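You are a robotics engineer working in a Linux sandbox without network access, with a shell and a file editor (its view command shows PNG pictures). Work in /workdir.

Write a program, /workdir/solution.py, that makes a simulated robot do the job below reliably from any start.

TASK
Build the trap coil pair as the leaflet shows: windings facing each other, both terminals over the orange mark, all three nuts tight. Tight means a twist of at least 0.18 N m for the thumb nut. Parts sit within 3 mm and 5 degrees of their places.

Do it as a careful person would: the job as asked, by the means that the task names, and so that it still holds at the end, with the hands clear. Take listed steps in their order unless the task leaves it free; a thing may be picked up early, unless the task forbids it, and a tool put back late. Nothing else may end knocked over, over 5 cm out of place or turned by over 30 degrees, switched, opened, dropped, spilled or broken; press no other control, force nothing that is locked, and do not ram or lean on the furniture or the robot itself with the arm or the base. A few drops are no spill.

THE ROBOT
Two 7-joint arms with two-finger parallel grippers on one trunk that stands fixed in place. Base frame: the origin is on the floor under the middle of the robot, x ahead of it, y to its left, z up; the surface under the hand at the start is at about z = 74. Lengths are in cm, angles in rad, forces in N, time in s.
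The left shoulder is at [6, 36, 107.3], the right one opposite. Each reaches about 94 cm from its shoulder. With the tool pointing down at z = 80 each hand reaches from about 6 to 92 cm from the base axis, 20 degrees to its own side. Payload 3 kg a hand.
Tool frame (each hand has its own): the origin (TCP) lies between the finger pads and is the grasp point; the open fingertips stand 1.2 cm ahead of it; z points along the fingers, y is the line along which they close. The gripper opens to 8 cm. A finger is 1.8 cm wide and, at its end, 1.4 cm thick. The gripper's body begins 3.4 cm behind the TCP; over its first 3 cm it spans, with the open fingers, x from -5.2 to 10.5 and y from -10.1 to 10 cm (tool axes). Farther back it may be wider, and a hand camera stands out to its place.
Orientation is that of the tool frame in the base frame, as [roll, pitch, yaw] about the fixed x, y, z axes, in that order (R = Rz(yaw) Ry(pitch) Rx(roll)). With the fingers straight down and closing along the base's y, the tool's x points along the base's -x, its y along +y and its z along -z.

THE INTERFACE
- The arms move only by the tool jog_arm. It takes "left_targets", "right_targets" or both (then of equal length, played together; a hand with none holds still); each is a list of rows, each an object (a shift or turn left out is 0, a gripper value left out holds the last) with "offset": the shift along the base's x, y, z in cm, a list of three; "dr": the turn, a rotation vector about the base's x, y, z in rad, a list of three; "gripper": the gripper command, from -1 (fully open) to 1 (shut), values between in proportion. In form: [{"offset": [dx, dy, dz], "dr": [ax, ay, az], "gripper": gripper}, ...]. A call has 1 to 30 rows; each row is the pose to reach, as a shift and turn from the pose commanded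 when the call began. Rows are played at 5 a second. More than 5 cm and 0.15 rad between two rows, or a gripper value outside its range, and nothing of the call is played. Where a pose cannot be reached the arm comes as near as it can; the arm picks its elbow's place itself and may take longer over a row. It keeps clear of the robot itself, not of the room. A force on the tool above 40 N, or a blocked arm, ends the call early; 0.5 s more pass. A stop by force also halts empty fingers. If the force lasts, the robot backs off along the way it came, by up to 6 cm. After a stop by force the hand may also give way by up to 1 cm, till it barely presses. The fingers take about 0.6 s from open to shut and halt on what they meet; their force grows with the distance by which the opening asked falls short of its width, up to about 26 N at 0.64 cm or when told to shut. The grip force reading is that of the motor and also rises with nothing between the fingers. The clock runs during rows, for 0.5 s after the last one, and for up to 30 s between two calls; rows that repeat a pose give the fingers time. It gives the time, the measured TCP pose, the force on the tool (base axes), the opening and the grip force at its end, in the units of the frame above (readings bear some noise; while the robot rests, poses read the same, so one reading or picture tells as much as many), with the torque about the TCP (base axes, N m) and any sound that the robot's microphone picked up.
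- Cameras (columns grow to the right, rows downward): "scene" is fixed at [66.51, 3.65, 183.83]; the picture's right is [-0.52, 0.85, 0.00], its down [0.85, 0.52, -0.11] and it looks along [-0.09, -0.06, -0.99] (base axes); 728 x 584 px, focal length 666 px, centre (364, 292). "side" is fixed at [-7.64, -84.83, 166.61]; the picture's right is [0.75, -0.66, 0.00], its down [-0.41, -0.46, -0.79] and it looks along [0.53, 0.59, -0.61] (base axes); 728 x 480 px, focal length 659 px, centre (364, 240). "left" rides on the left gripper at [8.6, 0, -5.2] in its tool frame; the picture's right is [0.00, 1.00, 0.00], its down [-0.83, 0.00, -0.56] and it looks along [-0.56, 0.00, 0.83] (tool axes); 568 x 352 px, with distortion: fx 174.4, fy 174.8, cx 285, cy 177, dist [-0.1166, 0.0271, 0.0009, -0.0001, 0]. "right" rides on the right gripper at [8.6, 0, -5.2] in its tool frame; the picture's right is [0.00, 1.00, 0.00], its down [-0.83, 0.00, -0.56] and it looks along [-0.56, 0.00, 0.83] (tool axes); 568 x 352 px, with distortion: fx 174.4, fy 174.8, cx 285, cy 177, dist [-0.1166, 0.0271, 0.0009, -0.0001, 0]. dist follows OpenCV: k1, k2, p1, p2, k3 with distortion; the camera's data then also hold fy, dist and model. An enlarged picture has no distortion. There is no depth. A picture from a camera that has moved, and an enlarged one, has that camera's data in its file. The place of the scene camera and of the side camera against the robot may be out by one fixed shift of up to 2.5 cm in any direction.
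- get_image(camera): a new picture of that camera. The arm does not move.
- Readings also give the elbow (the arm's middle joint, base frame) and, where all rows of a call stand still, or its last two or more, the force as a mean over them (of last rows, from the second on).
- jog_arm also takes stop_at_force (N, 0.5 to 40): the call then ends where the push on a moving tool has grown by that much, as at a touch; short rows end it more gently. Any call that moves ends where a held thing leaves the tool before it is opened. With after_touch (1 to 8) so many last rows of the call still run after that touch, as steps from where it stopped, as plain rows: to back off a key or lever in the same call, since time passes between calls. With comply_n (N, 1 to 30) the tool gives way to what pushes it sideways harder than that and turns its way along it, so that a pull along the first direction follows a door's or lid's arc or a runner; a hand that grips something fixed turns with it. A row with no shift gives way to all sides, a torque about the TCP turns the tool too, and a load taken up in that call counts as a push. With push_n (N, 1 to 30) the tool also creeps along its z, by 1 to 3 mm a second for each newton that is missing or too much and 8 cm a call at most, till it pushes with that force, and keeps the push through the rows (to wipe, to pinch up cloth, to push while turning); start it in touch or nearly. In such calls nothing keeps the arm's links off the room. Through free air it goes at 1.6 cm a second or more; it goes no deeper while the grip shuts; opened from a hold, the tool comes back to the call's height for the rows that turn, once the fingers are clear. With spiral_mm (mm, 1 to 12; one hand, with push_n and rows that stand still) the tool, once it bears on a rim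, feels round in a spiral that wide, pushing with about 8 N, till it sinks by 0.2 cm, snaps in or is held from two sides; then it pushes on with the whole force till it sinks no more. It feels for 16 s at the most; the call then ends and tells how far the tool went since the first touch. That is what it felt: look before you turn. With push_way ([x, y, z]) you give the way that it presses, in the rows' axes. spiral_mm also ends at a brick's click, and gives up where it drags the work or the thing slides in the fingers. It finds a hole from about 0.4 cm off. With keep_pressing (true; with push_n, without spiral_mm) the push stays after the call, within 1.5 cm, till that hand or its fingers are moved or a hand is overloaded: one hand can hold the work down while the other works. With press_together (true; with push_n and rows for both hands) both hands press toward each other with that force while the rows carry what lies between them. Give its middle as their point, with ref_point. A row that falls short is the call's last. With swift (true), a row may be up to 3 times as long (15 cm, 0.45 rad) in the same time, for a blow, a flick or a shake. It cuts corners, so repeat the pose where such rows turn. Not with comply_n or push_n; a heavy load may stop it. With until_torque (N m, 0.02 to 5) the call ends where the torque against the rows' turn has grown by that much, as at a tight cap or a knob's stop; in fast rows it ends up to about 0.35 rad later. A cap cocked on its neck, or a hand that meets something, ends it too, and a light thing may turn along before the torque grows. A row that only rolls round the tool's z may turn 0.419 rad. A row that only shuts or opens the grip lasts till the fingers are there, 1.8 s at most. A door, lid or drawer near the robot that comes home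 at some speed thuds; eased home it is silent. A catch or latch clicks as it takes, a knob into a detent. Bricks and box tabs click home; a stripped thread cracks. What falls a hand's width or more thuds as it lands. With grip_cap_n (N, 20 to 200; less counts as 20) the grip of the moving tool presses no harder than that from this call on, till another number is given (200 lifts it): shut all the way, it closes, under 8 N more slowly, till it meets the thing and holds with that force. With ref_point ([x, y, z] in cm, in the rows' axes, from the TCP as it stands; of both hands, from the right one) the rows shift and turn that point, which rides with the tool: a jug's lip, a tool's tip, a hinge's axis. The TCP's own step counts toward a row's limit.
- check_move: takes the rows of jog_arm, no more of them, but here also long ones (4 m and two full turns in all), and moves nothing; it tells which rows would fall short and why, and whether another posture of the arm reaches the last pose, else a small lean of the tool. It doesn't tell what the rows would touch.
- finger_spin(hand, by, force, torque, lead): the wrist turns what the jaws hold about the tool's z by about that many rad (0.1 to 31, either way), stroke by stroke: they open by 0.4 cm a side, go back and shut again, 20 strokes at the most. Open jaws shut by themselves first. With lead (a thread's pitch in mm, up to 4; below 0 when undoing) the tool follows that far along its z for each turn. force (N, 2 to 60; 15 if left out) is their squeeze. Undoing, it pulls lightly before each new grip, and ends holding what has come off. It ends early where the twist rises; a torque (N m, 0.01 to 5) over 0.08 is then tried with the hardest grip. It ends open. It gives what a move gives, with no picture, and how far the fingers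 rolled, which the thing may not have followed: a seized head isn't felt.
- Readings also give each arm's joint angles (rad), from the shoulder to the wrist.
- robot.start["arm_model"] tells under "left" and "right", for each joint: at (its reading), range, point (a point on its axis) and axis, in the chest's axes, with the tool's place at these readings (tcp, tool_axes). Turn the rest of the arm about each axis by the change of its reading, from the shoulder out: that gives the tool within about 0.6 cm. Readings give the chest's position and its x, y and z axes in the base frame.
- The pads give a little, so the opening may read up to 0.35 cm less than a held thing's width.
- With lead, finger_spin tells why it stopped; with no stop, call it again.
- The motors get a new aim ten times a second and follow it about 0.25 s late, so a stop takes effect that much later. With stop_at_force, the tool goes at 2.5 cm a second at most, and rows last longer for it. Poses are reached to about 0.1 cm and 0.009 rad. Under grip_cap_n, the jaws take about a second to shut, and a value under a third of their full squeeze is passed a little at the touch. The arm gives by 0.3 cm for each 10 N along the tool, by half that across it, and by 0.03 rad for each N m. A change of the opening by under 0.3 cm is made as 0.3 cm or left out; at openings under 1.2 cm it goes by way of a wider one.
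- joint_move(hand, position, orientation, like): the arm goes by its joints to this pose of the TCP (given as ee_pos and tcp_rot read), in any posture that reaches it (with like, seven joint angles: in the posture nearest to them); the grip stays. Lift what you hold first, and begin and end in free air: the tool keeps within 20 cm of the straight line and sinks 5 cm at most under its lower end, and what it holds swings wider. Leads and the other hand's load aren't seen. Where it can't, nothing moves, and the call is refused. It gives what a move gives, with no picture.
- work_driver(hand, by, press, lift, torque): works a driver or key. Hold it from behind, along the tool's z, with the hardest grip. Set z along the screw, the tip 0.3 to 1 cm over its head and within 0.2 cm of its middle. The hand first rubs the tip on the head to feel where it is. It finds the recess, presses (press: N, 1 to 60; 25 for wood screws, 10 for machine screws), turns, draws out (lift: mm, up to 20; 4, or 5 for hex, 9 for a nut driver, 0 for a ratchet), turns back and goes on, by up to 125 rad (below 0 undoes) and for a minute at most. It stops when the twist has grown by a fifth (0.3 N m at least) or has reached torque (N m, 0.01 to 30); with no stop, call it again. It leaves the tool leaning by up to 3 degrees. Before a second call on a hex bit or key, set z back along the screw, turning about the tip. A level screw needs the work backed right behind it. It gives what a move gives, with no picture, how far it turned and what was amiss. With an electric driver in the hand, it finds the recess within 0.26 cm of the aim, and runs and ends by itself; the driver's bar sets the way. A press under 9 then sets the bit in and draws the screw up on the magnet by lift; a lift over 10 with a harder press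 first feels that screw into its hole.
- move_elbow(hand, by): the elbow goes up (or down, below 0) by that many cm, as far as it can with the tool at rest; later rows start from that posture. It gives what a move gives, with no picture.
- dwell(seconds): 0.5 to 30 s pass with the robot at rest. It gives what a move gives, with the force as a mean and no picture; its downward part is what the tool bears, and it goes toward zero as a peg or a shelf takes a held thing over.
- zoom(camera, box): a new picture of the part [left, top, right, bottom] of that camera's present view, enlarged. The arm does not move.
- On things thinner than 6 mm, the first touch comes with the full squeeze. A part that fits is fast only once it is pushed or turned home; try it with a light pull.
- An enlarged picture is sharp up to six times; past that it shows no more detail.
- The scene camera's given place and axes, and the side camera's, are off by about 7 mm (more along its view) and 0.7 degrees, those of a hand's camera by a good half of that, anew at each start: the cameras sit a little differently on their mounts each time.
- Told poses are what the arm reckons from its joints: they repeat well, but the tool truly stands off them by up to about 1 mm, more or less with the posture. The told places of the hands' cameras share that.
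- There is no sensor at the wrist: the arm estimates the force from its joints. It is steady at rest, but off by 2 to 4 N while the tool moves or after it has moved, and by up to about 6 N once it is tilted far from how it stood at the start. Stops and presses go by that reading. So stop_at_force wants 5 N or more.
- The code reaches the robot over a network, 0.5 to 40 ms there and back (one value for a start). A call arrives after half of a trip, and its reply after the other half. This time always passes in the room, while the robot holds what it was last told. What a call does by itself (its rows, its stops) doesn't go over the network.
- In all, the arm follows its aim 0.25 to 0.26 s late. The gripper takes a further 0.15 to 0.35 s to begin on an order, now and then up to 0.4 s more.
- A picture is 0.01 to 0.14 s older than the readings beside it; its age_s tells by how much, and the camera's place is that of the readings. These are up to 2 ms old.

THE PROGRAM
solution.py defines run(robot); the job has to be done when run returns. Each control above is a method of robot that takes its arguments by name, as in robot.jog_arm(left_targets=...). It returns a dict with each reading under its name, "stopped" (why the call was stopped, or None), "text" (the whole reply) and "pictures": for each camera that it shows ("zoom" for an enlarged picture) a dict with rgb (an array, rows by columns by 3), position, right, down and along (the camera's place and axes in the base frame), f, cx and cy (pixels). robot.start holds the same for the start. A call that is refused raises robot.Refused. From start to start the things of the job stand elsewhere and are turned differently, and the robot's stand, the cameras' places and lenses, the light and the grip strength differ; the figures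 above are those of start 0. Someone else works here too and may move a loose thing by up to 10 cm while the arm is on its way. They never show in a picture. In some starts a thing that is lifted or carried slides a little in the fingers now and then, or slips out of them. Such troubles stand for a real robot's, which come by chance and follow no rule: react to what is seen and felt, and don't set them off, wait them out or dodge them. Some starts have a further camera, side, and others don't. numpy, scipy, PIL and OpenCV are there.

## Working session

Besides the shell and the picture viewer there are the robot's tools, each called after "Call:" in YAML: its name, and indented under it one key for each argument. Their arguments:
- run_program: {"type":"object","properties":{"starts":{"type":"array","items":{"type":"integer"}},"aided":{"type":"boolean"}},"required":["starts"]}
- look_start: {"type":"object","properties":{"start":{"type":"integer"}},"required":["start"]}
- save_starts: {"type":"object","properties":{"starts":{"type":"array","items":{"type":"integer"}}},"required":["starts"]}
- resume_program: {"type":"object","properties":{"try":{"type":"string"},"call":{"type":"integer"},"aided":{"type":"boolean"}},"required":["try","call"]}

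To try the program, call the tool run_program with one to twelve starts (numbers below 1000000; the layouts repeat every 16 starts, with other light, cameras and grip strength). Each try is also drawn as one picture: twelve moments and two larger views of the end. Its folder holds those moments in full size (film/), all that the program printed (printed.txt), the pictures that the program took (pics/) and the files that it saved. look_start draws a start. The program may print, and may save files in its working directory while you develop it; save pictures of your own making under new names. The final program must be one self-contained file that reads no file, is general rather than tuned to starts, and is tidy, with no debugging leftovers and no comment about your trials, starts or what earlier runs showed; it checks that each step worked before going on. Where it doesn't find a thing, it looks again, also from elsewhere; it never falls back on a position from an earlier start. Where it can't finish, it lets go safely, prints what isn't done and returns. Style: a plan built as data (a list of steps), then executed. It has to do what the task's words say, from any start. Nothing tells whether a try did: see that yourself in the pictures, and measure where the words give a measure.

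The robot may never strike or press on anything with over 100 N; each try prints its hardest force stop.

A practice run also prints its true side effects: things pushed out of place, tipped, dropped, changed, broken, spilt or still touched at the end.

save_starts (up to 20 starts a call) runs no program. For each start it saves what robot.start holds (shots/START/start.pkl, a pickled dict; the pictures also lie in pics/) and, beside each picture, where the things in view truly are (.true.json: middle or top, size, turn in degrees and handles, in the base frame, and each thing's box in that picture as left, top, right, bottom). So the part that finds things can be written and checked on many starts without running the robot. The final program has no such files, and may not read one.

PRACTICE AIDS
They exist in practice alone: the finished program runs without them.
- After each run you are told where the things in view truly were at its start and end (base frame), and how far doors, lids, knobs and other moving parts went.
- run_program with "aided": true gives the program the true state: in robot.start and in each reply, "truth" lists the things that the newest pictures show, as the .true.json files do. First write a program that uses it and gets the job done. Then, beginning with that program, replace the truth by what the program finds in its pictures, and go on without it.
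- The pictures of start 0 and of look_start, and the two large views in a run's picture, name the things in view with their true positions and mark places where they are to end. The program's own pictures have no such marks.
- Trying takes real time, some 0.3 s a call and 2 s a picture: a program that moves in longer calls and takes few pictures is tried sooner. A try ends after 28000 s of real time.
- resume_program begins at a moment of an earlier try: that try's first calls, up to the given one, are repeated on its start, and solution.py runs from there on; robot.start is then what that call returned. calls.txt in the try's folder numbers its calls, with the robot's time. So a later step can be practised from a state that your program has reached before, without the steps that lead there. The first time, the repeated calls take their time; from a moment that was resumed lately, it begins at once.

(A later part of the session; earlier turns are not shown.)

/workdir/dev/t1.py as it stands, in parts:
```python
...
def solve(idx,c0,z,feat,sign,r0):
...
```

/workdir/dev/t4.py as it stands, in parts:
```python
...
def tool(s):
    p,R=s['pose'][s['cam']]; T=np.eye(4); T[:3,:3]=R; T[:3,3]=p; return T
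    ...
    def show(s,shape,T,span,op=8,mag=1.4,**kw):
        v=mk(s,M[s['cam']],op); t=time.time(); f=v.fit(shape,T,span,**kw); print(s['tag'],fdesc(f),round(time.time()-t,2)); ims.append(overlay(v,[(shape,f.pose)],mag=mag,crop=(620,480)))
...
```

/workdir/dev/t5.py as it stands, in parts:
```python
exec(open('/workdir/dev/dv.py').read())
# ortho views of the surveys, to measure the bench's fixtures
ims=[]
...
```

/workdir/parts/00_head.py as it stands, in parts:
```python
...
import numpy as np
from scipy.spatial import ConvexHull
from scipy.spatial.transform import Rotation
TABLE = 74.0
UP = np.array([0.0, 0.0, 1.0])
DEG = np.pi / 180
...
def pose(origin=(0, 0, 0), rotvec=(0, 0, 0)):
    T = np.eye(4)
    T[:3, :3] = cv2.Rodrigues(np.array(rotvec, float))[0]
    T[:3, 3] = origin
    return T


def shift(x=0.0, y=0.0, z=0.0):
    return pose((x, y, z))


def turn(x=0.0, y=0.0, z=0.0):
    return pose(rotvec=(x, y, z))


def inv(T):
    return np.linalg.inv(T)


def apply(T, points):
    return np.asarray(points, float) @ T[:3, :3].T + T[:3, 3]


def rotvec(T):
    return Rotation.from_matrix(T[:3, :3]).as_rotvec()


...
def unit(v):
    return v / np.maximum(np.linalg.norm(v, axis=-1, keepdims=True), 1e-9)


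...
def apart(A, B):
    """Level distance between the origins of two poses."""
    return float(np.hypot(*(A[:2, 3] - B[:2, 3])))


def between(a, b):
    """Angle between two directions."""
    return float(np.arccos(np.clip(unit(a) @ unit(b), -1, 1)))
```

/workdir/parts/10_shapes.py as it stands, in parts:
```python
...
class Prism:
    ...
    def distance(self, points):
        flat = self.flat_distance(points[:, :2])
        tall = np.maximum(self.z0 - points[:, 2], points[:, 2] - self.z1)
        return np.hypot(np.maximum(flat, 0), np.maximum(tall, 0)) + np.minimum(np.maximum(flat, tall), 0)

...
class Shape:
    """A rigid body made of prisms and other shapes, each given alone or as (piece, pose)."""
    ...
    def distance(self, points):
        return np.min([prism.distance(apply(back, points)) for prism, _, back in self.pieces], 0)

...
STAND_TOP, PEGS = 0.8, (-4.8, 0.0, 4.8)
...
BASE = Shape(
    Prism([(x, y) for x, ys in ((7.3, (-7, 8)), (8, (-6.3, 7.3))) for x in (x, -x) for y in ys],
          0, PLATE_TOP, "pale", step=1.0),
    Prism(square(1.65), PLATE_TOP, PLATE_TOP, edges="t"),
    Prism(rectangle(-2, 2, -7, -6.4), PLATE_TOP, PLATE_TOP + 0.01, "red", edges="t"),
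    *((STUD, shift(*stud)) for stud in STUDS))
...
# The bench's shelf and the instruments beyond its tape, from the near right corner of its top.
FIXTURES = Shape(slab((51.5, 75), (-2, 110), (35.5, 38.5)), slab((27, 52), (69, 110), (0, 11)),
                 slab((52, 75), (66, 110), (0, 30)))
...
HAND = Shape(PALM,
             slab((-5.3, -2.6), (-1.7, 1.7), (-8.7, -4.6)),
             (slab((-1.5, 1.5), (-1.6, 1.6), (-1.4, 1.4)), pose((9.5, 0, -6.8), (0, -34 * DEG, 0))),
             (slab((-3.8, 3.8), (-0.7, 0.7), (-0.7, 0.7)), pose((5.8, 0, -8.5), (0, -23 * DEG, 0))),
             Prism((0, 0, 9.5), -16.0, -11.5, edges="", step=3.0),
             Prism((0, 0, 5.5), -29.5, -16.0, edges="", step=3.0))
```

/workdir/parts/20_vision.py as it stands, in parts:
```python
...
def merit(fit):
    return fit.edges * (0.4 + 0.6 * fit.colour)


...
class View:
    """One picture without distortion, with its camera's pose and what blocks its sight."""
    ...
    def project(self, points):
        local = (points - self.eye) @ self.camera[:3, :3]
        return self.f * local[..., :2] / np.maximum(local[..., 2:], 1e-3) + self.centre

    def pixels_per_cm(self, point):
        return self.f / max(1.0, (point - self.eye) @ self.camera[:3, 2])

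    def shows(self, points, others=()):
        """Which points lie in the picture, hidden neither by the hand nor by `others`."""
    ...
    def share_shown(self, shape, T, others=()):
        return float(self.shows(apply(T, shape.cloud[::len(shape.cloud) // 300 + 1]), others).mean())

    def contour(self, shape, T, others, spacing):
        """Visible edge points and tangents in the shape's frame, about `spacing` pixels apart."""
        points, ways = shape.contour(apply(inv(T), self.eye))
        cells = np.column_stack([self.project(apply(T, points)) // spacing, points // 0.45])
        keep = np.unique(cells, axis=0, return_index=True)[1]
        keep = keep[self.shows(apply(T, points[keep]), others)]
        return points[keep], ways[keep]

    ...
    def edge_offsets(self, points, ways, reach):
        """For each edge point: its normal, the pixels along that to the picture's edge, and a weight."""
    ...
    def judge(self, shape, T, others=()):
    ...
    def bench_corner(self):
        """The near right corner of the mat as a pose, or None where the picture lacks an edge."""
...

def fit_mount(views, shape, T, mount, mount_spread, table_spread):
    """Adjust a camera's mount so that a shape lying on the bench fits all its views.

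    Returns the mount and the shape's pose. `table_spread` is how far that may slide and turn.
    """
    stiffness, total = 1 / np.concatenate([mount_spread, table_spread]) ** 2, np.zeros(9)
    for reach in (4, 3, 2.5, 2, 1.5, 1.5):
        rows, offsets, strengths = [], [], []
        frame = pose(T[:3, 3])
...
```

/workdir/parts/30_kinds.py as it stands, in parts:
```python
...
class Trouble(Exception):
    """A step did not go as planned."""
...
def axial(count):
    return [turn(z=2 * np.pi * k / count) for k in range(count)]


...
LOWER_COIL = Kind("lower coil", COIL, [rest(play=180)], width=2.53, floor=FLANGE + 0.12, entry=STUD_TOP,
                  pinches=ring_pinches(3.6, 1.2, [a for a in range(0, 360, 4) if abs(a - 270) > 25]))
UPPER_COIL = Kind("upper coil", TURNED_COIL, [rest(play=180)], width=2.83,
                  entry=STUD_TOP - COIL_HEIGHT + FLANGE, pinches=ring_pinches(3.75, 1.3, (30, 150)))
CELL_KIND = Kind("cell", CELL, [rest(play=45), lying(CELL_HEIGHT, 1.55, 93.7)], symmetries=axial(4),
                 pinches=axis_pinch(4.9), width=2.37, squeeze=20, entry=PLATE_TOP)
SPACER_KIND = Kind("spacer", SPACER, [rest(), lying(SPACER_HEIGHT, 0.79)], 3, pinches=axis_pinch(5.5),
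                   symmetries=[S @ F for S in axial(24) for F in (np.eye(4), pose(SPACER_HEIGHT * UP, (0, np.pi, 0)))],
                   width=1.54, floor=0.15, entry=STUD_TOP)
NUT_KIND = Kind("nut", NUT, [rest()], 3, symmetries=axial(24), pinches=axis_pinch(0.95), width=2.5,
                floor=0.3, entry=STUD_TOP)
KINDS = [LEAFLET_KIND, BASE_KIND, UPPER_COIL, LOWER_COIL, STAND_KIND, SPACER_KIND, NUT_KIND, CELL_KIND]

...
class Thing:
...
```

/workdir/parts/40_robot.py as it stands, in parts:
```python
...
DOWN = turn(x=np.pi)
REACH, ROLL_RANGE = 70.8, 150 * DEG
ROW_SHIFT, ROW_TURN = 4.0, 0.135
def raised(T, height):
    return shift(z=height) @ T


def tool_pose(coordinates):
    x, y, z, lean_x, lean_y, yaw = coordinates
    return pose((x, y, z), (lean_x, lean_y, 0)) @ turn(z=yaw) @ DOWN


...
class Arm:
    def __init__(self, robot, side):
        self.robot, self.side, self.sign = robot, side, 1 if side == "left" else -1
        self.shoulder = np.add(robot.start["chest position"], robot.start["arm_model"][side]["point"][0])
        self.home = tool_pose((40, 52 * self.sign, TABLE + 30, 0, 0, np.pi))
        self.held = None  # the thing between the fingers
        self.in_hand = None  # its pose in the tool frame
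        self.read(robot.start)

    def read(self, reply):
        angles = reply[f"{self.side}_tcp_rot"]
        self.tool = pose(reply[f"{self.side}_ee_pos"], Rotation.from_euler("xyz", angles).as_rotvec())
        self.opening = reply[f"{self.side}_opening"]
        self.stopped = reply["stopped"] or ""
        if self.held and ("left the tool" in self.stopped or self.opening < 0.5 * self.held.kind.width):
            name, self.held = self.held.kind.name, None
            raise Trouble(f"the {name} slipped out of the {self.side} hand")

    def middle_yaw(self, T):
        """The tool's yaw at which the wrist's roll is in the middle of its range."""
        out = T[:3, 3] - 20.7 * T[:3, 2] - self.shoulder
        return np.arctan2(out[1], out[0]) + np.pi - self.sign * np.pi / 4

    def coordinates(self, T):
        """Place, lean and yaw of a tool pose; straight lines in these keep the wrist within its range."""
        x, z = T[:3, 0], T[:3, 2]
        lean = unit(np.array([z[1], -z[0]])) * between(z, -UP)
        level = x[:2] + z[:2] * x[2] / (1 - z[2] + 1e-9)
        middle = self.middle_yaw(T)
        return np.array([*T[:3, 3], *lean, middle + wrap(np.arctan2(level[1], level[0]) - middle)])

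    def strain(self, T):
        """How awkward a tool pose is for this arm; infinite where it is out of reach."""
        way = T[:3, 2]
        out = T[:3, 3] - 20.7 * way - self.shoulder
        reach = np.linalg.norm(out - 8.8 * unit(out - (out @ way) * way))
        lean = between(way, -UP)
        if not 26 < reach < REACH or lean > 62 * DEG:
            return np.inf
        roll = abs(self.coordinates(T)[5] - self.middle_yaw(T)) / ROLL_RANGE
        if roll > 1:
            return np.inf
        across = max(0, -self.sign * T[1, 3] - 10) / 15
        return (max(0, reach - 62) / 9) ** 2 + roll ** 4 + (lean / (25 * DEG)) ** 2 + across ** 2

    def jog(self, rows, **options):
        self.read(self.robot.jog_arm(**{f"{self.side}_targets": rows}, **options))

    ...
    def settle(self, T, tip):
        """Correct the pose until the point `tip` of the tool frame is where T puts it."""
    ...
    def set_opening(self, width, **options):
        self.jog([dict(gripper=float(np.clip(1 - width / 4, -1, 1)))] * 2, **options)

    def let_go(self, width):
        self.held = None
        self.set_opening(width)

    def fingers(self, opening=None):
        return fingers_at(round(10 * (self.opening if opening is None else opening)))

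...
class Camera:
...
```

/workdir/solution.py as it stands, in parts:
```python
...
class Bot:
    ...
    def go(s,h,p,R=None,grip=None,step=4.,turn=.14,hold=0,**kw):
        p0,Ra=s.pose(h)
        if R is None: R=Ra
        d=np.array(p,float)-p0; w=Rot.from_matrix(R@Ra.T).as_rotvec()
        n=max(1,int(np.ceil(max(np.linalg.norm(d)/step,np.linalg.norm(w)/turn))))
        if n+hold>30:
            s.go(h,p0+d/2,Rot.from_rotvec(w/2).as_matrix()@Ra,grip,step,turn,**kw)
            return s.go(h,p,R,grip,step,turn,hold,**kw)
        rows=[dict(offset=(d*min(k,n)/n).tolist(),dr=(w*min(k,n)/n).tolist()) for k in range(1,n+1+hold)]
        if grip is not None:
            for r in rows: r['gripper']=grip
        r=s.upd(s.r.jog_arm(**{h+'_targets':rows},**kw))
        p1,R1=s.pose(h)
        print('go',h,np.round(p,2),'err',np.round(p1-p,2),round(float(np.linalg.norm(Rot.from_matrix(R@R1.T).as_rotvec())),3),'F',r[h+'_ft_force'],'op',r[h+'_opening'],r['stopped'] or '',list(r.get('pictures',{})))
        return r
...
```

```bash
cd /workdir && sed -i 's/slab((51.5, 75), (-2, 110), (35.5, 38.5))/slab((50.5, 75), (-3, 110), (35, 39))/' parts/10_shapes.py && cat > parts/50_bench.py <<'E'
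# ---------------------------------------------------------------- what stands where, and ways past it

LEVEL = TABLE + 12.0  # fingertips and loads travel at this height, over the tallest part
LEANS = np.array([0, 10, -10, 20, -20, 30, -30, 42, -42, 54, -54]) * DEG
AMPLE = 1.5


class Bench:
    """The things on the bench, as far as the cameras have shown them."""

    def __init__(self):
        self.corner = None
        self.things = []
        self.seated = {}  # name of a seat: (kind, pose in the base's frame)

    def of(self, kind):
        return [thing for thing in self.things if thing.kind is kind]

    @property
    def base(self):
        return self.of(BASE_KIND)[0]

    def missing(self, kind):
        return kind.count - len(self.of(kind)) - sum(seated is kind for seated, _ in self.seated.values())

    def shape_of(self, kind, without=None):
        if kind is not BASE_KIND:
            return kind.shape
        return Shape(BASE, *((part.shape, T) for name, (part, T) in self.seated.items() if name != without))

    def seat(self, name, kind, T):
        self.seated[name] = kind, T
        self.base.shape = self.shape_of(BASE_KIND)

    def bodies(self, *without):
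        return [(FIXTURES, self.corner)] + [thing.body for thing in self.things if thing not in without]

    def free_spot(self, part):
        """A place on the mat with room all round for a part."""
        spots = self.corner[:2, 3] + list(itertools.product(range(9, 34, 2), range(11, 56, 2)))
        taken = np.vstack([apply(T, shape.cloud[::5]) for shape, T in self.bodies(part)])
        room = cKDTree(taken[taken[:, 2] < LEVEL, :2]).query(spots)[0]
        best = np.minimum(room, 16) - 0.1 * np.hypot(*(spots - (52, 0)).T)
        return shift(*spots[best.argmax()], TABLE)


class Obstacles:
    def __init__(self, bodies):
        self.large = [(shape, inv(T)) for shape, T in bodies if shape.radius > 15]
        self.small = [apply(T, shape.cloud) for shape, T in bodies if shape.radius <= 15]

    def gaps(self, bodies):
        """The distance from each obstacle to the nearest of these bodies, up to a little over AMPLE."""
        gaps = np.full(len(self.large) + len(self.small), AMPLE + 0.5)
        for shape, T in bodies:
            cloud, back = apply(T, shape.cloud), inv(T)
            low, high = cloud.min(0) - AMPLE, cloud.max(0) + AMPLE
            near = [points[((points > low) & (points < high)).all(1)] for points in self.small]
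            gaps = np.minimum(gaps, [large.distance(apply(L, cloud)).min() for large, L in self.large]
                              + [shape.distance(apply(back, points)).min() if len(points) else np.inf
                                 for points in near])
        return gaps


def hand_at(arm, T, opening, load=None):
    """The bodies that move with the tool; `load` is a shape and its pose in the tool frame."""
    return [(HAND, T), (arm.fingers(opening), T)] + ([(load[0], T @ load[1])] if load else [])


def lowest(bodies):
    return min(apply(T, shape.cloud)[:, 2].min() for shape, T in bodies)


def at_level(arm, T, opening, load=None):
    """The pose straight above T from which hand and load clear everything loose."""
    return raised(T, max(0.0, LEVEL - lowest(hand_at(arm, T, opening, load))))


def column_cost(arm, T, opening, load, measured, others):
    """How tight the way straight up from T is; infinite where it is blocked.

    `measured` is what the hand works on, known exactly; `others` need a wider berth.
    """
    if lowest(hand_at(arm, T, opening)) < TABLE + 0.1:
        return np.inf
    top = at_level(arm, T, opening, load)
    rise, worst = top[2, 3] - T[2, 3], 0.0
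    for height in [h for h in (0, 1.5, 3, 5, 7.5) if h < rise] + [rise]:
        hand = hand_at(arm, raised(T, height), opening)
        close, wide = measured.gaps(hand), others.gaps(hand)
        if close.min(initial=1) < 0.12 or wide.min() < 0.4:
            return np.inf
        worst = max(worst, (np.maximum(0, AMPLE - np.concatenate([close, wide])) ** 2).sum())
    return 3 * worst if np.isfinite(arm.strain(top)) else np.inf


def grasps(part):
    """Tool poses in which the fingers can hold a part as it lies."""
    kind, foot = part.kind, lowest([part.body])
    for S, pinch in itertools.product(kind.symmetries, kind.pinches):
        P = part.pose @ S
        point, closing = apply(P, pinch.point), P[:3, :3] @ pinch.closing
        if abs(closing[2]) > 0.13 or P[2, 2] < -0.5:
            continue
        upright = pose(point) @ turn(z=np.arctan2(closing[0], -closing[1])) @ DOWN
        for lean in LEANS:
            depth = max(0.3, 1.2 - (point[2] - foot - kind.floor - 0.9 * abs(np.sin(lean))) / np.cos(lean))
            if depth < 1.25:
                T = upright @ turn(y=lean) @ shift(z=-depth)
                yield T, inv(T) @ P


def best_goal(arm, kind, in_hand, target, symmetries, measured, others, limit=np.inf):
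    """The cheapest way to bring a held part to a target: (cost, the turn of the part used)."""
    goals = [(target @ S @ inv(in_hand), S) for S in symmetries]
    best = np.inf, None
    for strain, k in sorted((arm.strain(T), k) for k, (T, _) in enumerate(goals)):
        if strain >= min(best[0], limit):
            break
        cost = strain + column_cost(arm, goals[k][0], kind.width + 1.1, (kind.shape, in_hand), measured, others)
        if cost < best[0]:
            best = cost, goals[k][1]
    return best


Move = namedtuple("Move", "arm part grasp in_hand")


def best_move(bench, arms, parts, target, symmetries, on_base):
    """Which hand takes which part in which way, so that it can also put it on the target."""
    options = sorted(((arm.strain(T), Move(arm, part, T, in_hand))
                      for part in parts for T, in_hand in grasps(part) for arm in arms), key=lambda o: o[0])
    base = [bench.base] if on_base else []
    near = {part: (Obstacles([part.body]), Obstacles(bench.bodies(part))) for part in parts}
    far = Obstacles([thing.body for thing in base]), Obstacles(bench.bodies(*base, *parts[:len(parts) == 1]))
    best, best_cost, goal_costs = None, np.inf, {}
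    for strain, move in options:
        if strain >= best_cost:
            break
        kind, style = move.part.kind, (move.arm, tuple(np.round(move.in_hand[:3].ravel() + 0.013, 1)))
        if style not in goal_costs:
            goal_costs[style] = best_goal(move.arm, kind, move.in_hand, target, symmetries, *far,
                                          best_cost - strain)[0]
        cost = strain + goal_costs[style]
        if cost < best_cost:
            cost += column_cost(move.arm, move.grasp, kind.width + 1.5, (kind.shape, move.in_hand),
                                *near[move.part])
        if cost < best_cost:
            best, best_cost = move, cost
    return best


def leg_gap(arm, A, B, load, obstacles):
    """The least gap along the straight way between two poses; below zero where it leaves the arm's reach."""
    a, b = arm.coordinates(A), arm.coordinates(B)
    count = int(max(np.linalg.norm((b - a)[:3]) / 2.5, np.linalg.norm((b - a)[3:]) / 0.2)) + 2
    gap = np.inf
    for share in np.linspace(0, 1, count):
        T = tool_pose(a + (b - a) * share)
        if 0 < share < 1 and arm.overreaches(T):
            return -1.0
        gap = min(gap, obstacles.gaps(hand_at(arm, T, arm.opening, load)).min())
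        if gap < 0:
            break
    return gap


def route(arm, goal, obstacles):
    """Poses that lead up from where the tool is and over everything to the level above a goal."""
    load = (arm.held.shape, arm.in_hand) if arm.held else None
    start, end = (at_level(arm, T, arm.opening, load) for T in (arm.tool, goal))
    needed = min(1.0, 0.9 * obstacles.gaps(hand_at(arm, start, arm.opening, load)
                                           + hand_at(arm, end, arm.opening, load)).min())
    for back, forth, lift in sorted(itertools.product((0, 7, 15), (0, 7, 15), (0, 4)), key=sum):
        poses = [start, shift(-back, 0, lift) @ start, shift(-forth, 0, lift) @ end, end]
        if all(leg_gap(arm, A, B, load, obstacles) >= needed for A, B in zip(poses, poses[1:])):
            return [B for A, B in zip([arm.tool] + poses, poses) if not np.allclose(A, B, atol=0.02)]
    raise Trouble(f"there is no free way for the {arm.side} hand")


E
python - <<'E'
p='/workdir/parts/40_robot.py'; s=open(p).read()
old=s[s.index("    def strain(self, T):"):s.index("    def jog(")]
new='''    def stretch(self, T):
        """The distance from the shoulder to the wrist."""
        way = T[:3, 2]
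        out = T[:3, 3] - 20.7 * way - self.shoulder
        return np.linalg.norm(out - 8.8 * unit(out - (out @ way) * way))

    def overreaches(self, T):
        return not 24 < self.stretch(T) < REACH + 0.6

    def strain(self, T):
        """How awkward a tool pose is for this arm; infinite where it is out of reach."""
        stretch, lean = self.stretch(T), between(T[:3, 2], -UP)
        if not 26 < stretch < REACH or lean > 62 * DEG:
            return np.inf
        roll = abs(self.coordinates(T)[5] - self.middle_yaw(T)) / ROLL_RANGE
        if roll > 1:
            return np.inf
        across = max(0, -self.sign * T[1, 3] - 10) / 15
        return (max(0, stretch - 62) / 9) ** 2 + roll ** 4 + (lean / (25 * DEG)) ** 2 + across ** 2

'''
s=s.replace(old,new); open(p,'w').write(s)
p='/workdir/parts/00_head.py'; s=open(p).read()
s=s.replace("import ConvexHull","import ConvexHull, cKDTree"); open(p,'w').write(s)
E
cat > parts/60_job.py <<'E'
# ---------------------------------------------------------------- looking

FOUND, STILL_THERE = 0.47, 0.36  # least merit of a fit: of a new find, and of a thing where it is expected


class Job:
    def __init__(self, robot):
        self.robot, self.bench = robot, Bench()
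        self.arms = [Arm(robot, side) for side in ("left", "right")]
        self.cameras = {arm: Camera(robot, arm.side, arm) for arm in self.arms}
        self.scene = Camera(robot, "scene")

    def travel(self, arm, goal):
        """Go over everything to the level above a goal."""
        other = [(HAND, other.tool) for other in self.arms if other is not arm]
        for T in route(arm, goal, Obstacles(self.bench.bodies(arm.held) + other)):
            arm.move(T, step=2.5 if arm.held else ROW_SHIFT)

    def park(self):
        for arm in self.arms:
            if apart(arm.tool, arm.home) < 2:
                continue
            if self.bench.corner is None:
                arm.move(arm.home)
            else:
                self.travel(arm, arm.home)

    def lookouts(self):
        """The scene camera with both hands out of its way, then each hand's camera from above the bench."""
        self.park()
        yield self.scene
        for x, y in ((45, 12), (58, 20), (52, -4)):
            for arm in self.arms:
                T = tool_pose((x, y * arm.sign, TABLE + 27, 0, 0, np.pi))
                arm.move(T) if self.bench.corner is None else self.travel(arm, T)
                yield self.cameras[arm]
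                self.park()

    def survey(self, kinds=KINDS):
        """Bring the list of things up to date; what has gone from its place is looked for."""
        bench = self.bench
        for camera in self.lookouts():
            view = camera.view()
            if bench.corner is None:
                bench.corner = view.bench_corner()
            if bench.corner is None:
                continue
            if camera is self.scene:
                bench.things = [thing for thing in bench.things if self.confirm(camera, view, thing)]
            for kind in kinds:
                self.search(camera, view, kind)
            if not any(bench.missing(kind) for kind in kinds):
                return self.park()
        raise Trouble("cannot find: " + ", ".join(kind.name for kind in kinds if bench.missing(kind)))

    def confirm(self, camera, view, thing):
        """Whether a thing is where it was, or out of this camera's sight."""
        others = self.bench.bodies(thing)
        if view.share_shown(*thing.body, others) < 0.15:
            return True
        span = (0.6, 0.6, 0, 0, 0, min(0.04, thing.kind.rests[0].play))
        for view in itertools.chain([view], (camera.view(*thing.body) for _ in range(1))):
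            fit = view.fit(*thing.body, span, others)
            if merit(fit) > FOUND:
                thing.pose = fit.pose
                return True
        return False

    def search(self, camera, view, kind):
        """Add the missing things of a kind that this camera shows."""
        bench = self.bench
        if not bench.missing(kind):
            return
        shape = bench.shape_of(kind)
        for T, play in self.guesses(view, kind, shape):
            others = bench.bodies()
            if view.share_shown(shape, T, others) < (0.1 if kind.sign else 0.45):
                continue
            fit = camera.view(shape, T, 2.5).fit(shape, T, (1.3, 1.3, 0, 0, 0, play), others, count=6,
                                                 loose=(0, 0, 2 * (shape.radius > 5), 0, 0, 0))
            if merit(fit) > FOUND:
                middle = apply(fit.pose, shape.middle)
                ray = middle - view.eye
                found = shift(*ray * (T[2, 3] - fit.pose[2, 3]) / ray[2]) @ fit.pose
                if all(np.linalg.norm(apply(t.pose, t.shape.middle) - middle) > 1.2 for t in bench.of(kind)):
                    bench.things.append(Thing(kind, found, shape))
                if not bench.missing(kind):
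                    return

    def guesses(self, view, kind, shape):
        """Poses at which a thing of this kind may be, each with the play of its yaw."""
        bench = self.bench
        if kind is SPACER_KIND:
            for stand, x in itertools.product(bench.of(STAND_KIND), PEGS):
                yield stand.pose @ shift(x, 0, STAND_TOP), 0.0
        xs, ys = bench.corner[0, 3] + np.arange(1, 53, 0.3), bench.corner[1, 3] + np.arange(1, 78, 0.3)
        for rest in kind.rests:
            for T in view.spots(kind.sign or shape, rest.poses, xs, ys, bench.bodies(), kind.count + 3):
                yield T, rest.play

    def measure(self, arm, thing, span=1.3, yaw=0.1):
        """Fix a thing's pose with a hand's camera."""
        others = self.bench.bodies(thing, arm.held) + (arm.load() if thing is not arm.held else [])
        yaw *= thing.pose[2, 2] < 0.5 or thing.kind.rests[0].play > 0
        fit = self.cameras[arm].view(*thing.body, span + 0.7).fit(*thing.body, (span, span, 0, 0, 0, yaw), others)
        if merit(fit) < STILL_THERE:
            raise Trouble(f"the {thing.kind.name} is not where it was")
        thing.pose = fit.pose

    def calibrate(self, side):
        """Find how a hand's camera truly sits, by rolling the hand above the nearer coil."""
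        self.survey([UPPER_COIL, LOWER_COIL])
        arm = next(arm for arm in self.arms if arm.side == side)
        camera, coils = self.cameras[arm], self.bench.of(LOWER_COIL) + self.bench.of(UPPER_COIL)
        coil = max(coils, key=lambda thing: arm.sign * thing.pose[1, 3])
        above = tool_pose((*coil.pose[:2, 3], TABLE + 15, 0, 0, 0))
        yaw, views = arm.middle_yaw(above), []
        for roll, height in ((0, 15), (-90, 15), (-90, 9.5), (90, 9.5), (90, 15)):
            T = tool_pose((*coil.pose[:2, 3], TABLE + height, 0, 0, yaw + roll * DEG))
            arm.move(T) if views else (self.travel(arm, T), arm.set_opening(8))
            span = 1.2 if views else 5.0
            view = camera.view(*coil.body, span + 1)
            fit = view.fit(*coil.body, (span, span, 0, 0, 0, 0.1), loose=(0, 0, 1.5, 0.03, 0.03, 0), count=6)
            if merit(fit) < STILL_THERE:
                raise Trouble(f"the {coil.kind.name} is not where it was")
            if not views:
                coil.pose = shift(*fit.pose[:2, 3], TABLE) @ turn(z=rotvec(fit.pose @ inv(coil.pose))[2]) \
                    @ pose(rotvec=rotvec(coil.pose))
            views.append((view, fit.pose))
        mount, coil.pose = fit_mount(views, *coil.body)
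        if min(merit(view.judge(*coil.body)) for view, _ in views) < STILL_THERE:
            raise Trouble(f"the {side} camera's pictures do not agree")
        camera.mount = mount
        self.anchors[coil.kind] = coil.pose

E
echo
```

```text
(no output)
```

```bash
cd /workdir && python - <<'E'
p='/workdir/parts/20_vision.py'; s=open(p).read()
old=s[s.index("def fit_mount"):]
new='''def on_bench(T):
    return pose((*T[:2, 3], TABLE), (0, 0, np.arctan2(T[1, 0], T[0, 0])))


def fit_mount(views, poses, shape):
    """The mount of a camera under which a shape on the bench fits all its views, and the shape's pose.

    `poses` are where the shape seems to be in each view alone.
    """
    terms = np.vstack([np.hstack([-view.told[:3, :3], np.eye(3)[:, :2]]) for view in views])
    gaps = np.concatenate([T[:3, 3] - TABLE * UP for T in poses])
    *offset, x, y = np.linalg.lstsq(terms, gaps, rcond=None)[0]
    mount, T = pose(offset), shift(x, y, TABLE) @ pose(rotvec=rotvec(on_bench(poses[0])))
    stiffness, total = 1 / np.array([0.6] * 3 + [0.008] * 3 + [1, 1, 0.1]) ** 2, np.zeros(9)
    for reach in (7, 5, 4, 3, 2.5, 2, 1.5, 1.5):
        rows, offsets, strengths = [], [], []
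        frame = pose(T[:3, 3])
        for view in views:
            view.camera = view.told @ mount
            points, ways = view.contour(shape, T, (), 4)
            world = apply(T, points)
            normal, offset, strength = view.edge_offsets(world, ways @ T[:3, :3].T, reach)
            rows.append(np.hstack([-view.slopes(world, normal, view.camera),
                                   view.slopes(world, normal, frame)[:, [0, 1, 5]]]))
            offsets.append(offset)
            strengths.append(strength)
        slopes, offset, strength = np.vstack(rows), np.concatenate(offsets), np.concatenate(strengths)
        move = np.zeros(9)
        for _ in range(3):
            weight = 0.1 * strength / (1 + ((offset - slopes @ move) / (0.35 * reach)) ** 2)
            move = np.linalg.solve(slopes.T * weight @ slopes + np.diag(stiffness),
                                   slopes.T * weight @ offset - stiffness * total)
        total += move
        mount = mount @ pose(move[:3], move[3:6])
        T = frame @ pose((*move[6:8], 0), (0, 0, move[8])) @ inv(frame) @ T
    for view in views:
        view.camera = view.told @ mount
    return mount, T


'''
s=s.replace(old,new); open(p,'w').write(s)

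p='/workdir/parts/60_job.py'; s=open(p).read()
s=s.replace('''        self.scene = Camera(robot, "scene")
''','''        self.scene = Camera(robot, "scene")
        self.anchors = {}  # kind of coil: its pose as a hand's camera measured it
''')
s=s[:s.index("    def calibrate(self, side):")]
s+='''    def calibrate(self, side):
        """Find how a hand's camera truly sits, by rolling the hand above the nearer coil."""
        self.survey(COILS)
        arm = next(arm for arm in self.arms if arm.side == side)
        camera = self.cameras[arm]
        coil = max((self.bench.of(kind)[0] for kind in COILS), key=lambda thing: arm.sign * thing.pose[1, 3])
        yaw, views, poses = arm.middle_yaw(coil.pose @ DOWN), [], []
        for roll, height, span in ((0, 15, 5), (-90, 15, 2.5), (-90, 9.5, 2.5), (90, 9.5, 2.5), (90, 15, 2.5)):
            T = tool_pose((*coil.pose[:2, 3], TABLE + height, 0, 0, yaw + roll * DEG))
            if views:
                arm.move(T)
            else:
                self.travel(arm, T)
            views.append(camera.view(*coil.body, span))
            fit = views[-1].fit(*coil.body, (span, span, 0, 0, 0, 0.1), loose=(0, 0, 1.5, 0.02, 0.02, 0), count=6)
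            if merit(fit) < STILL_THERE:
                raise Trouble(f"the {coil.kind.name} is not where it was")
            poses.append(fit.pose)
            coil.pose = on_bench(poses[0])
        mount, coil.pose = fit_mount(views, poses, coil.shape)
        if min(merit(view.judge(*coil.body)) for view in views) < STILL_THERE:
            raise Trouble(f"the {side} camera's pictures do not agree")
        camera.mount, self.anchors[coil.kind] = mount, coil.pose

    def align_scene(self):
        """Find how the scene camera truly sits, from where the hands' cameras put the two coils."""
        self.bench.things = []
        self.survey(COILS)
        seen, true = (np.array([complex(*T[:2, 3]) for T in poses]) for poses in (
            [self.bench.of(kind)[0].pose for kind in COILS], [self.anchors[kind] for kind in COILS]))
        factor = (true[1] - true[0]) / (seen[1] - seen[0])
        if abs(factor - 1) > 0.07:
            self.calibrate("left")
            self.calibrate("right")
            raise Trouble("a coil was moved")
        told = self.scene.seat
        foot = true[0] + factor * (complex(*told[:2, 3]) - seen[0])
        eye = foot.real, foot.imag, TABLE + abs(factor) * (told[2, 3] - TABLE)
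        self.scene.mount = inv(told) @ pose(eye, (0, 0, np.angle(factor))) @ pose(rotvec=rotvec(told))
        self.bench = Bench()

    # ------------------------------------------------------------ handling

    def fit_in_hand(self, arm):
        """The held part's pose in the tool frame, as the hand's camera shows it."""
        part = arm.held
        T = arm.tool @ arm.in_hand
        spin = 0.12 if part.kind in COILS else 0
        fit = self.cameras[arm].view(part.shape, T, 1.2).fit(
            part.shape, T, (0.6, 0, 0.9, 0, 0.2, spin), loose=(0, 0.05, 0, 0.04, 0, 0.02), frame=arm.tool)
        if merit(fit) < STILL_THERE:
            raise Trouble(f"the {part.kind.name} does not sit right in the {arm.side} hand")
        return inv(arm.tool) @ fit.pose

    def pick(self, move):
        arm, part, kind = move.arm, move.part, move.part.kind
        in_part, opening = inv(part.pose) @ move.grasp, kind.width + 1.5
        arm.set_opening(opening)
        self.travel(arm, move.grasp)
        self.measure(arm, part)
        grasp = part.pose @ in_part
        if np.isinf(column_cost(arm, grasp, opening, None, Obstacles([part.body]),
                                Obstacles(self.bench.bodies(part)))):
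            raise Trouble(f"there is no room to take the {kind.name}")
        arm.move(at_level(arm, grasp, opening))
        if arm.move(grasp, guard=12, step=1.0):
            raise Trouble(f"the {arm.side} hand touched something on its way to the {kind.name}")
        arm.set_opening(0, grip_cap_n=kind.squeeze)
        if abs(arm.opening - kind.width) > 0.35:
            raise Trouble(f"the {arm.side} hand did not get hold of the {kind.name}")
        in_part = inv(part.pose) @ grasp @ move.in_hand
        self.measure(arm, part, span=0.5, yaw=0.06)
        arm.held, arm.in_hand = part, inv(arm.tool) @ part.pose @ in_part
        arm.sight_error = inv(self.fit_in_hand(arm)) @ arm.in_hand
        self.bench.things.remove(part)
        arm.move(raised(arm.tool, 2.5), step=0.7)

    def check_grip(self, arm):
        arm.in_hand = self.fit_in_hand(arm) @ arm.sight_error

    def aim(self, arm, target, symmetries, measured):
        """The turn of the held part with which the hand best puts it on a target."""
        kind = arm.held.kind
        turned = best_goal(arm, kind, arm.in_hand, target, symmetries,
                           Obstacles([thing.body for thing in measured]), Obstacles(self.bench.bodies(*measured)))[1]
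        if turned is None:
            raise Trouble(f"the {kind.name} cannot be put in its place as it is held")
        return turned

    def look_past_load(self, arm):
        """Shift the hand, if need be, until its camera sees enough of the base beside what it holds."""
        base, view, options = self.bench.base, self.cameras[arm].view(), []
        obstacles, load = Obstacles(self.bench.bodies()), (arm.held.shape, arm.in_hand)
        for x, y in itertools.product((0, -4, -8), (0, 5, -5)):
            step = shift(*arm.tool[:2, :2] @ (x, y))
            if np.isfinite(arm.strain(step @ arm.tool)) and leg_gap(arm, arm.tool, step @ arm.tool, load, obstacles) > 0.8:
                shown = view.share_shown(base.shape, inv(step) @ base.pose, arm.load())
                options.append((shown - 0.03 * np.hypot(x, y), step @ arm.tool))
        if options:
            arm.move(max(options, key=lambda option: option[0])[1], step=2.5)

    def insert(self, arm, seat):
        """Lower the held part into its seat, feeling for the studs or the pocket where it stands on them."""
        base, kind = self.bench.base, arm.held.kind
        turned = self.aim(arm, base.pose @ seat, kind.symmetries, [base])
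        self.travel(arm, base.pose @ seat @ turned @ inv(arm.in_hand))
        self.check_grip(arm)
        if kind in COILS:
            self.look_past_load(arm)
        self.measure(arm, base)
        goal = base.pose @ seat @ self.aim(arm, base.pose @ seat, kind.symmetries, [base]) @ inv(arm.in_hand)
        self.travel(arm, goal)
        entry = kind.entry - seat[2, 3]
        if arm.move(raised(goal, entry + 0.6), guard=10, step=1.0):
            raise Trouble(f"the {kind.name} touched something above its place")
        arm.settle(raised(goal, entry + 0.6), arm.in_hand[:3, 3])
        for guard in (7, 9, 12):
            arm.move(raised(arm.tool, goal[2, 3] - 0.3 - arm.tool[2, 3]), guard=guard, step=0.4)
            short = arm.tool[2, 3] - goal[2, 3]
            if short < 0.25:
                return
            if short > entry - 0.6:
                arm.jog([{}] * 3, push_n=7, spiral_mm=4, push_way=[0, 0, -1])
                if arm.tool[2, 3] - goal[2, 3] < 0.25:
                    return
        raise Trouble(f"the {kind.name} does not go down")

    def release(self, arm):
        """Let go of the held part and take the hand up from it."""
        part, T = arm.held, arm.tool @ arm.in_hand
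        arm.let_go(part.kind.width + 1.1)
        part.pose = T
        self.bench.things.append(part)
        arm.move(raised(arm.tool, 2.0), step=0.7)
        arm.move(at_level(arm, raised(arm.tool, 3.0), arm.opening), step=1.5)
        return part

    def put_down(self, arm):
        """Stand the held part on a free piece of the mat."""
        spot = self.bench.free_spot(arm.held)
        self.travel(arm, spot @ self.aim(arm, spot, axial(24), []) @ inv(arm.in_hand))
        self.check_grip(arm)
        goal = spot @ self.aim(arm, spot, axial(24), []) @ inv(arm.in_hand)
        self.travel(arm, goal)
        arm.move(raised(goal, -0.2), guard=7, step=0.5)
        self.release(arm)

    def offset_from_seat(self, arm, part, seat):
        """A part's pose in the frame of its seat, measured together with the base."""
        base = self.bench.base
        T = base.pose @ seat
        view = self.cameras[arm].view(base.shape, base.pose, 1.0)
        fit = view.fit(*base.body, (0.6, 0.6, 0, 0, 0, 0.05), [part.body])
        if merit(fit) > STILL_THERE:
            base.pose = fit.pose
        on_axis = base.pose @ seat @ pose(rotvec=(0, 0, rotvec(inv(base.pose @ seat) @ part.pose)[2]))
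        fit = self.cameras[arm].view(part.shape, on_axis, 1.5).fit(
            part.shape, raised(on_axis, 0.3), (0, 0, 0.9, 0, 0, 0), [base.body], loose=(0.03, 0.03, 0, 0.01, 0.01, 0))
        if merit(fit) < STILL_THERE:
            raise Trouble(f"the {part.kind.name} is not in its place")
        return inv(base.pose @ seat) @ fit.pose

    # ------------------------------------------------------------ steps

    def mount(self, name, kind, seat):
        """Bring a part of this kind to a seat, given in the base's frame."""
        bench = self.bench
        self.survey()
        move = best_move(bench, self.arms, bench.of(kind), bench.base.pose @ seat, kind.symmetries, True)
        if move is None:
            part = bench.of(kind)[0]
            move = best_move(bench, self.arms, [part], bench.free_spot(part), axial(24), False)
            if move is None:
                raise Trouble(f"neither hand can take the {kind.name}")
            self.pick(move)
            raise Trouble(f"the {kind.name} has to be taken afresh")
        self.pick(move)
        self.insert(move.arm, seat)
        part = self.release(move.arm)
        offset = self.offset_from_seat(move.arm, part, seat)
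        if np.linalg.norm(offset[:3, 3]) > 0.25:
            raise Trouble(f"the {kind.name} is not down in its place")
        bench.things.remove(part)
        bench.seat(name, kind, seat)

    def tighten(self, name):
        """Run a nut down its stud and tighten it."""
        bench = self.bench
        self.survey()
        base, seat = bench.base, bench.seated[name][1]
        home = shift(*seat[:2, 3], STACK_TOP)
        on_nut = shift(z=1.5) @ DOWN
        cost, arm, T = min(((arm.strain(T), arm, T) for arm in self.arms for S in axial(24)
                            for T in [base.pose @ seat @ S @ on_nut]), key=lambda option: option[0])
        if np.isinf(cost):
            raise Trouble(f"neither hand reaches {name}")
        in_base = inv(base.pose) @ T
        arm.set_opening(4.0)
        self.travel(arm, T)
        self.measure(arm, base)
        arm.move(at_level(arm, base.pose @ in_base, arm.opening))
        if arm.move(base.pose @ in_base, guard=12, step=0.5):
            raise Trouble(f"the {arm.side} hand touched something on its way to {name}")
        arm.settle(base.pose @ in_base, np.zeros(3))
        for _ in range(6):
            arm.read(self.robot.finger_spin(hand=arm.side, by=25, force=15, torque=TIGHT, lead=PITCH))
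            height = arm.tool[2, 3] - 1.5 - TABLE - STACK_TOP
            if arm.stopped or height < -0.15:
                break
            arm.settle(tool_pose((*(base.pose @ in_base)[:2, 3], arm.tool[2, 3], 0, 0, arm.coordinates(arm.tool)[5])),
                       np.zeros(3))
        stopped = arm.stopped
        arm.move(raised(arm.tool, 4.0), step=1.0)
        if "twist" not in stopped or abs(height) > 0.2:
            raise Trouble(f"{name} did not come tight on the coil: {stopped}")
        bench.seat(name, NUT_KIND, home)

    def make_safe(self):
        """Put down what is held and take the hands up, open."""
        for arm in self.arms:
            if arm.held:
                self.put_down(arm)
            elif lowest(hand_at(arm, arm.tool, arm.opening)) < LEVEL - 1:
                if arm.opening < 3.0:
                    arm.set_opening(3.6)
                arm.move(at_level(arm, arm.tool, arm.opening), step=1.0)


'''
open(p,'w').write(s)
p='/workdir/parts/30_kinds.py'; s=open(p).read()
s=s.replace("KINDS = [LEAF","COILS = [UPPER_COIL, LOWER_COIL]\nKINDS = [LEAF"); open(p,'w').write(s)
p='/workdir/parts/40_robot.py'; s=open(p).read()
s=s.replace('''        self.read(robot.start)
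''','''        self.sight_error = None  # what the camera gets wrong about that pose
        self.read(robot.start)
'''); open(p,'w').write(s)
E
cat > parts/70_plan.py <<'E'
# ---------------------------------------------------------------- the plan

TIGHT, PITCH = 0.3, 1.0  # N m; mm
NUT_START = STUD_TOP - 1.0  # a nut slides this far down before its thread takes
ATTEMPTS = 5

Step = namedtuple("Step", "title action arguments")


def mount_step(name, kind, x=0.0, y=0.0, z=0.0):
    return Step(f"put on {name}", Job.mount, (name, kind, shift(x, y, z)))


PLAN = [
    Step("calibrate the left camera", Job.calibrate, ("left",)),
    Step("calibrate the right camera", Job.calibrate, ("right",)),
    Step("align the scene camera", Job.align_scene, ()),
    mount_step("the lower coil", LOWER_COIL, z=PLATE_TOP),
    mount_step("the cell", CELL_KIND, z=POCKET_FLOOR),
    *(mount_step(f"spacer {k}", SPACER_KIND, *stud, PLATE_TOP + FLANGE) for k, stud in enumerate(STUDS, 1)),
    mount_step("the upper coil", UPPER_COIL, z=STACK_TOP - COIL_HEIGHT),
    *(mount_step(f"nut {k}", NUT_KIND, *stud, NUT_START) for k, stud in enumerate(STUDS, 1)),
    *(Step(f"tighten nut {k}", Job.tighten, (f"nut {k}",)) for k in (1, 2, 3)),
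    Step("take the hands away", Job.park, ()),
]


def attempt(title, action, *arguments):
    try:
        action(*arguments)
    except (Trouble, arguments[0].robot.Refused) as trouble:
        print(f"{title}: {trouble}")
        return False
    return True


def carry_out(job, step):
    for _ in range(ATTEMPTS):
        if attempt(step.title, step.action, job, *step.arguments):
            return True
        any(attempt("making safe", Job.make_safe, job) for _ in range(3))
    return False


def run(robot):
    job = Job(robot)
    for done, step in enumerate(PLAN):
        if not carry_out(job, step):
            attempt("taking the hands away", Job.park, job)
            print("Not done: " + "; ".join(step.title for step in PLAN[done:]))
            return
    print("The coil pair is built.")
E
cat > dev/hook.py <<'E'


# ======== dev only
import os, pickle, time, traceback, sys
np.set_printoptions(precision=2, suppress=True, linewidth=200)
_L = {'n': 0, 'clock': 0.0, 'truth': None, 'f': None}
def log(*a):
    if _L['f'] is None: _L['f'] = open('log.txt', 'w')
    print(f"[{_L['clock']:.0f}]", *a, file=_L['f'], flush=True)
def desc(T): return None if T is None else f"{T[:3,3]} {Rotation.from_matrix(T[:3,:3]).as_euler('xyz',degrees=True).round(1)}"
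def _name(shape):
    for k in KINDS:
        if k.shape is shape: return k.name.replace(' ', '_')
    return 'assembly'
def _overlay(view, shape, T, others):
    im = view.rgb.copy()
    if T is None: return im
    p, w = view.contour(shape, T, others, 5)
    if not len(p): return im
    W = apply(T, p); slack = max(1, .04 * view.pixels_per_cm(apply(T, shape.middle)))
    n, o, s = view.edge_offsets(W, w @ T[:3, :3].T, slack + .5)
    for q, ok in zip(view.project(W), (s > 0) & (abs(o) < slack)):
        cv2.circle(im, tuple(np.round(q * 16).astype(int).tolist()), 10, (0, 255, 255) if ok else (255, 0, 0), -1, cv2.LINE_AA, 4)
    return im
_fit = View.fit
def _fit2(self, shape, T, span, others=(), **kw):
    t = time.process_time(); f = _fit(self, shape, T, span, others, **kw); who = sys._getframe(1).f_code.co_name
    if who == 'confirm' and merit(f) > FOUND + .1: return f
    _L['n'] += 1; tag = f"{_L['n']:03d}_{who}_{_name(shape)}"
    cv2.imwrite(f'dbg_{tag}.jpg', _overlay(self, shape, f.pose if f.pose is not None else T, others)[..., ::-1])
    d = '' if f.pose is None else f"d{f.pose[:3,3]-T[:3,3]} r{np.degrees(rotvec(f.pose@inv(T))).round(1)}"
    log(' fit', tag, desc(f.pose), d, f'e{f.edges:.2f} c{f.colour:.2f} s{f.seen:.2f} m{merit(f):.2f} {time.process_time()-t:.1f}s')
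    if SAVE:
        pickle.dump(dict(pic=self.pic, mount=inv(self.told) @ self.camera, mat=self.mat, tool=self.blockers[0][1] if self.blockers else None, opening=self.opening,
                     name=_name(shape), seated=[(k.name, S) for k, S in _L['job'].bench.seated.values()], T=T, span=span, kw=kw, fit=tuple(f), truth=self.truth,
                     others=[(_name(s) if s is not FIXTURES else 'fixtures', P) for s, P in others]), open(f'dbg_{tag}.pkl', 'wb'))
    return f
View.fit = _fit2
_vinit = View.__init__
def _vinit2(self, picture, *a): _vinit(self, picture, *a); self.pic = picture; self.truth = _L['truth']; self.opening = None
View.__init__ = _vinit2
_cview = Camera.view
def _cview2(self, *a, **k):
    v = _cview(self, *a, **k); v.opening = self.arm.opening if self.arm else None; return v
Camera.view = _cview2
class _Robot:
    def __init__(s, r): s._r = r; s.start = r.start; s.Refused = r.Refused
    def __getattr__(s, name):
        def call(**kw):
            r = getattr(s._r, name)(**kw); _L['clock'] = r.get('clock', _L['clock']); _L['truth'] = r.get('truth')
            if name in ('jog_arm', 'finger_spin'):
                h = kw.get('hand') or ('left' if 'left_targets' in kw else 'right'); rows = kw.get(h + '_targets', [])
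                o = {k: v for k, v in kw.items() if not k.endswith('targets')}
                extra = [l for l in r['text'].split('\n') if not l.startswith(('clock', 'left', 'right', 'chest', 'stops so far', 'stopped')) and l.strip()]
                if o or r['stopped'] or extra or (rows and 'gripper' in rows[0]) or VERBOSE:
                    log('  ', h[0], len(rows), o or '', r[h + '_ee_pos'], r[h + '_tcp_rot'], 'F', r[h + '_ft_force'], 'op', r[h + '_opening'], (r['stopped'] or '')[:110], str(extra)[:300] if extra else '')
            return r
        return call
def _wrap(cls, name, show=None):
    f = getattr(cls, name)
    def g(self, *a, **k):
        log(name, show(self, *a) if show else ''); return f(self, *a, **k)
    setattr(cls, name, g)
_wrap(Job, 'pick', lambda s, m: f"{m.arm.side} {m.part.kind.name} {desc(m.part.pose)} tool {m.arm.coordinates(m.grasp)}")
for _n in ('insert', 'release', 'put_down', 'make_safe'): _wrap(Job, _n)
_cg = Job.check_grip
def _cg2(self, arm):
    old = arm.in_hand; _cg(self, arm); log('  grip change', arm.in_hand[:3, 3] - old[:3, 3], np.degrees(rotvec(arm.in_hand @ inv(old))).round(1))
Job.check_grip = _cg2
_of = Job.offset_from_seat
def _of2(self, *a):
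    o = _of(self, *a); log('  offset', desc(o)); return o
Job.offset_from_seat = _of2
_fm = fit_mount
def fit_mount(*a):
    m, T = _fm(*a); log('mount', m[:3, 3], np.degrees(rotvec(m)), desc(T)); return m, T
_bm = best_move
def best_move(*a):
    t = time.process_time(); m = _bm(*a); log(f'best_move {time.process_time()-t:.1f}s', m is not None); return m
_attempt = attempt
def attempt(title, action, *arguments):
    _L['job'] = arguments[0]; log('==', title)
    def act(*a):
        try: action(*a)
        except Exception as e: log('TROUBLE', repr(e), ' < '.join(f.name for f in traceback.extract_tb(e.__traceback__)[::-1][:5])); raise
    return _attempt(title, act, *arguments)
_run = run
def run(robot):
    _run(_Robot(robot)); log('end')
SAVE, VERBOSE = True, False
E
cat > dev/build.sh <<'E'
#!/bin/bash
# build.sh [final | python line appended to the dev build]
cd /workdir
cat parts/*.py > solution.py
if [ "$1" != final ]; then cat dev/hook.py >> solution.py; echo "$1" >> solution.py; fi
python -c "import solution" && rm -rf __pycache__
E
chmod +x dev/build.sh; dev/build.sh "PLAN=PLAN[:5]"; wc solution.py; python -m pyflakes solution.py 2>&1 | head; df -h /workdir | tail -1
```

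```text
 1503  8766 72563 solution.py
python3.13: No module named pyflakes
/dev/vda        252G  1.7G   80G   3% /
```

```bash
cd /workdir && wc parts/*
```

```text
   71   211  1619 parts/00_head.py
  221  1426 11289 parts/10_shapes.py
  319  2084 16917 parts/20_vision.py
   77   383  3094 parts/30_kinds.py
  154   923  7513 parts/40_robot.py
  180  1073  8339 parts/50_bench.py
  338  1842 16914 parts/60_job.py
   52   211  1868 parts/70_plan.py
 1412  8153 67553 total
```

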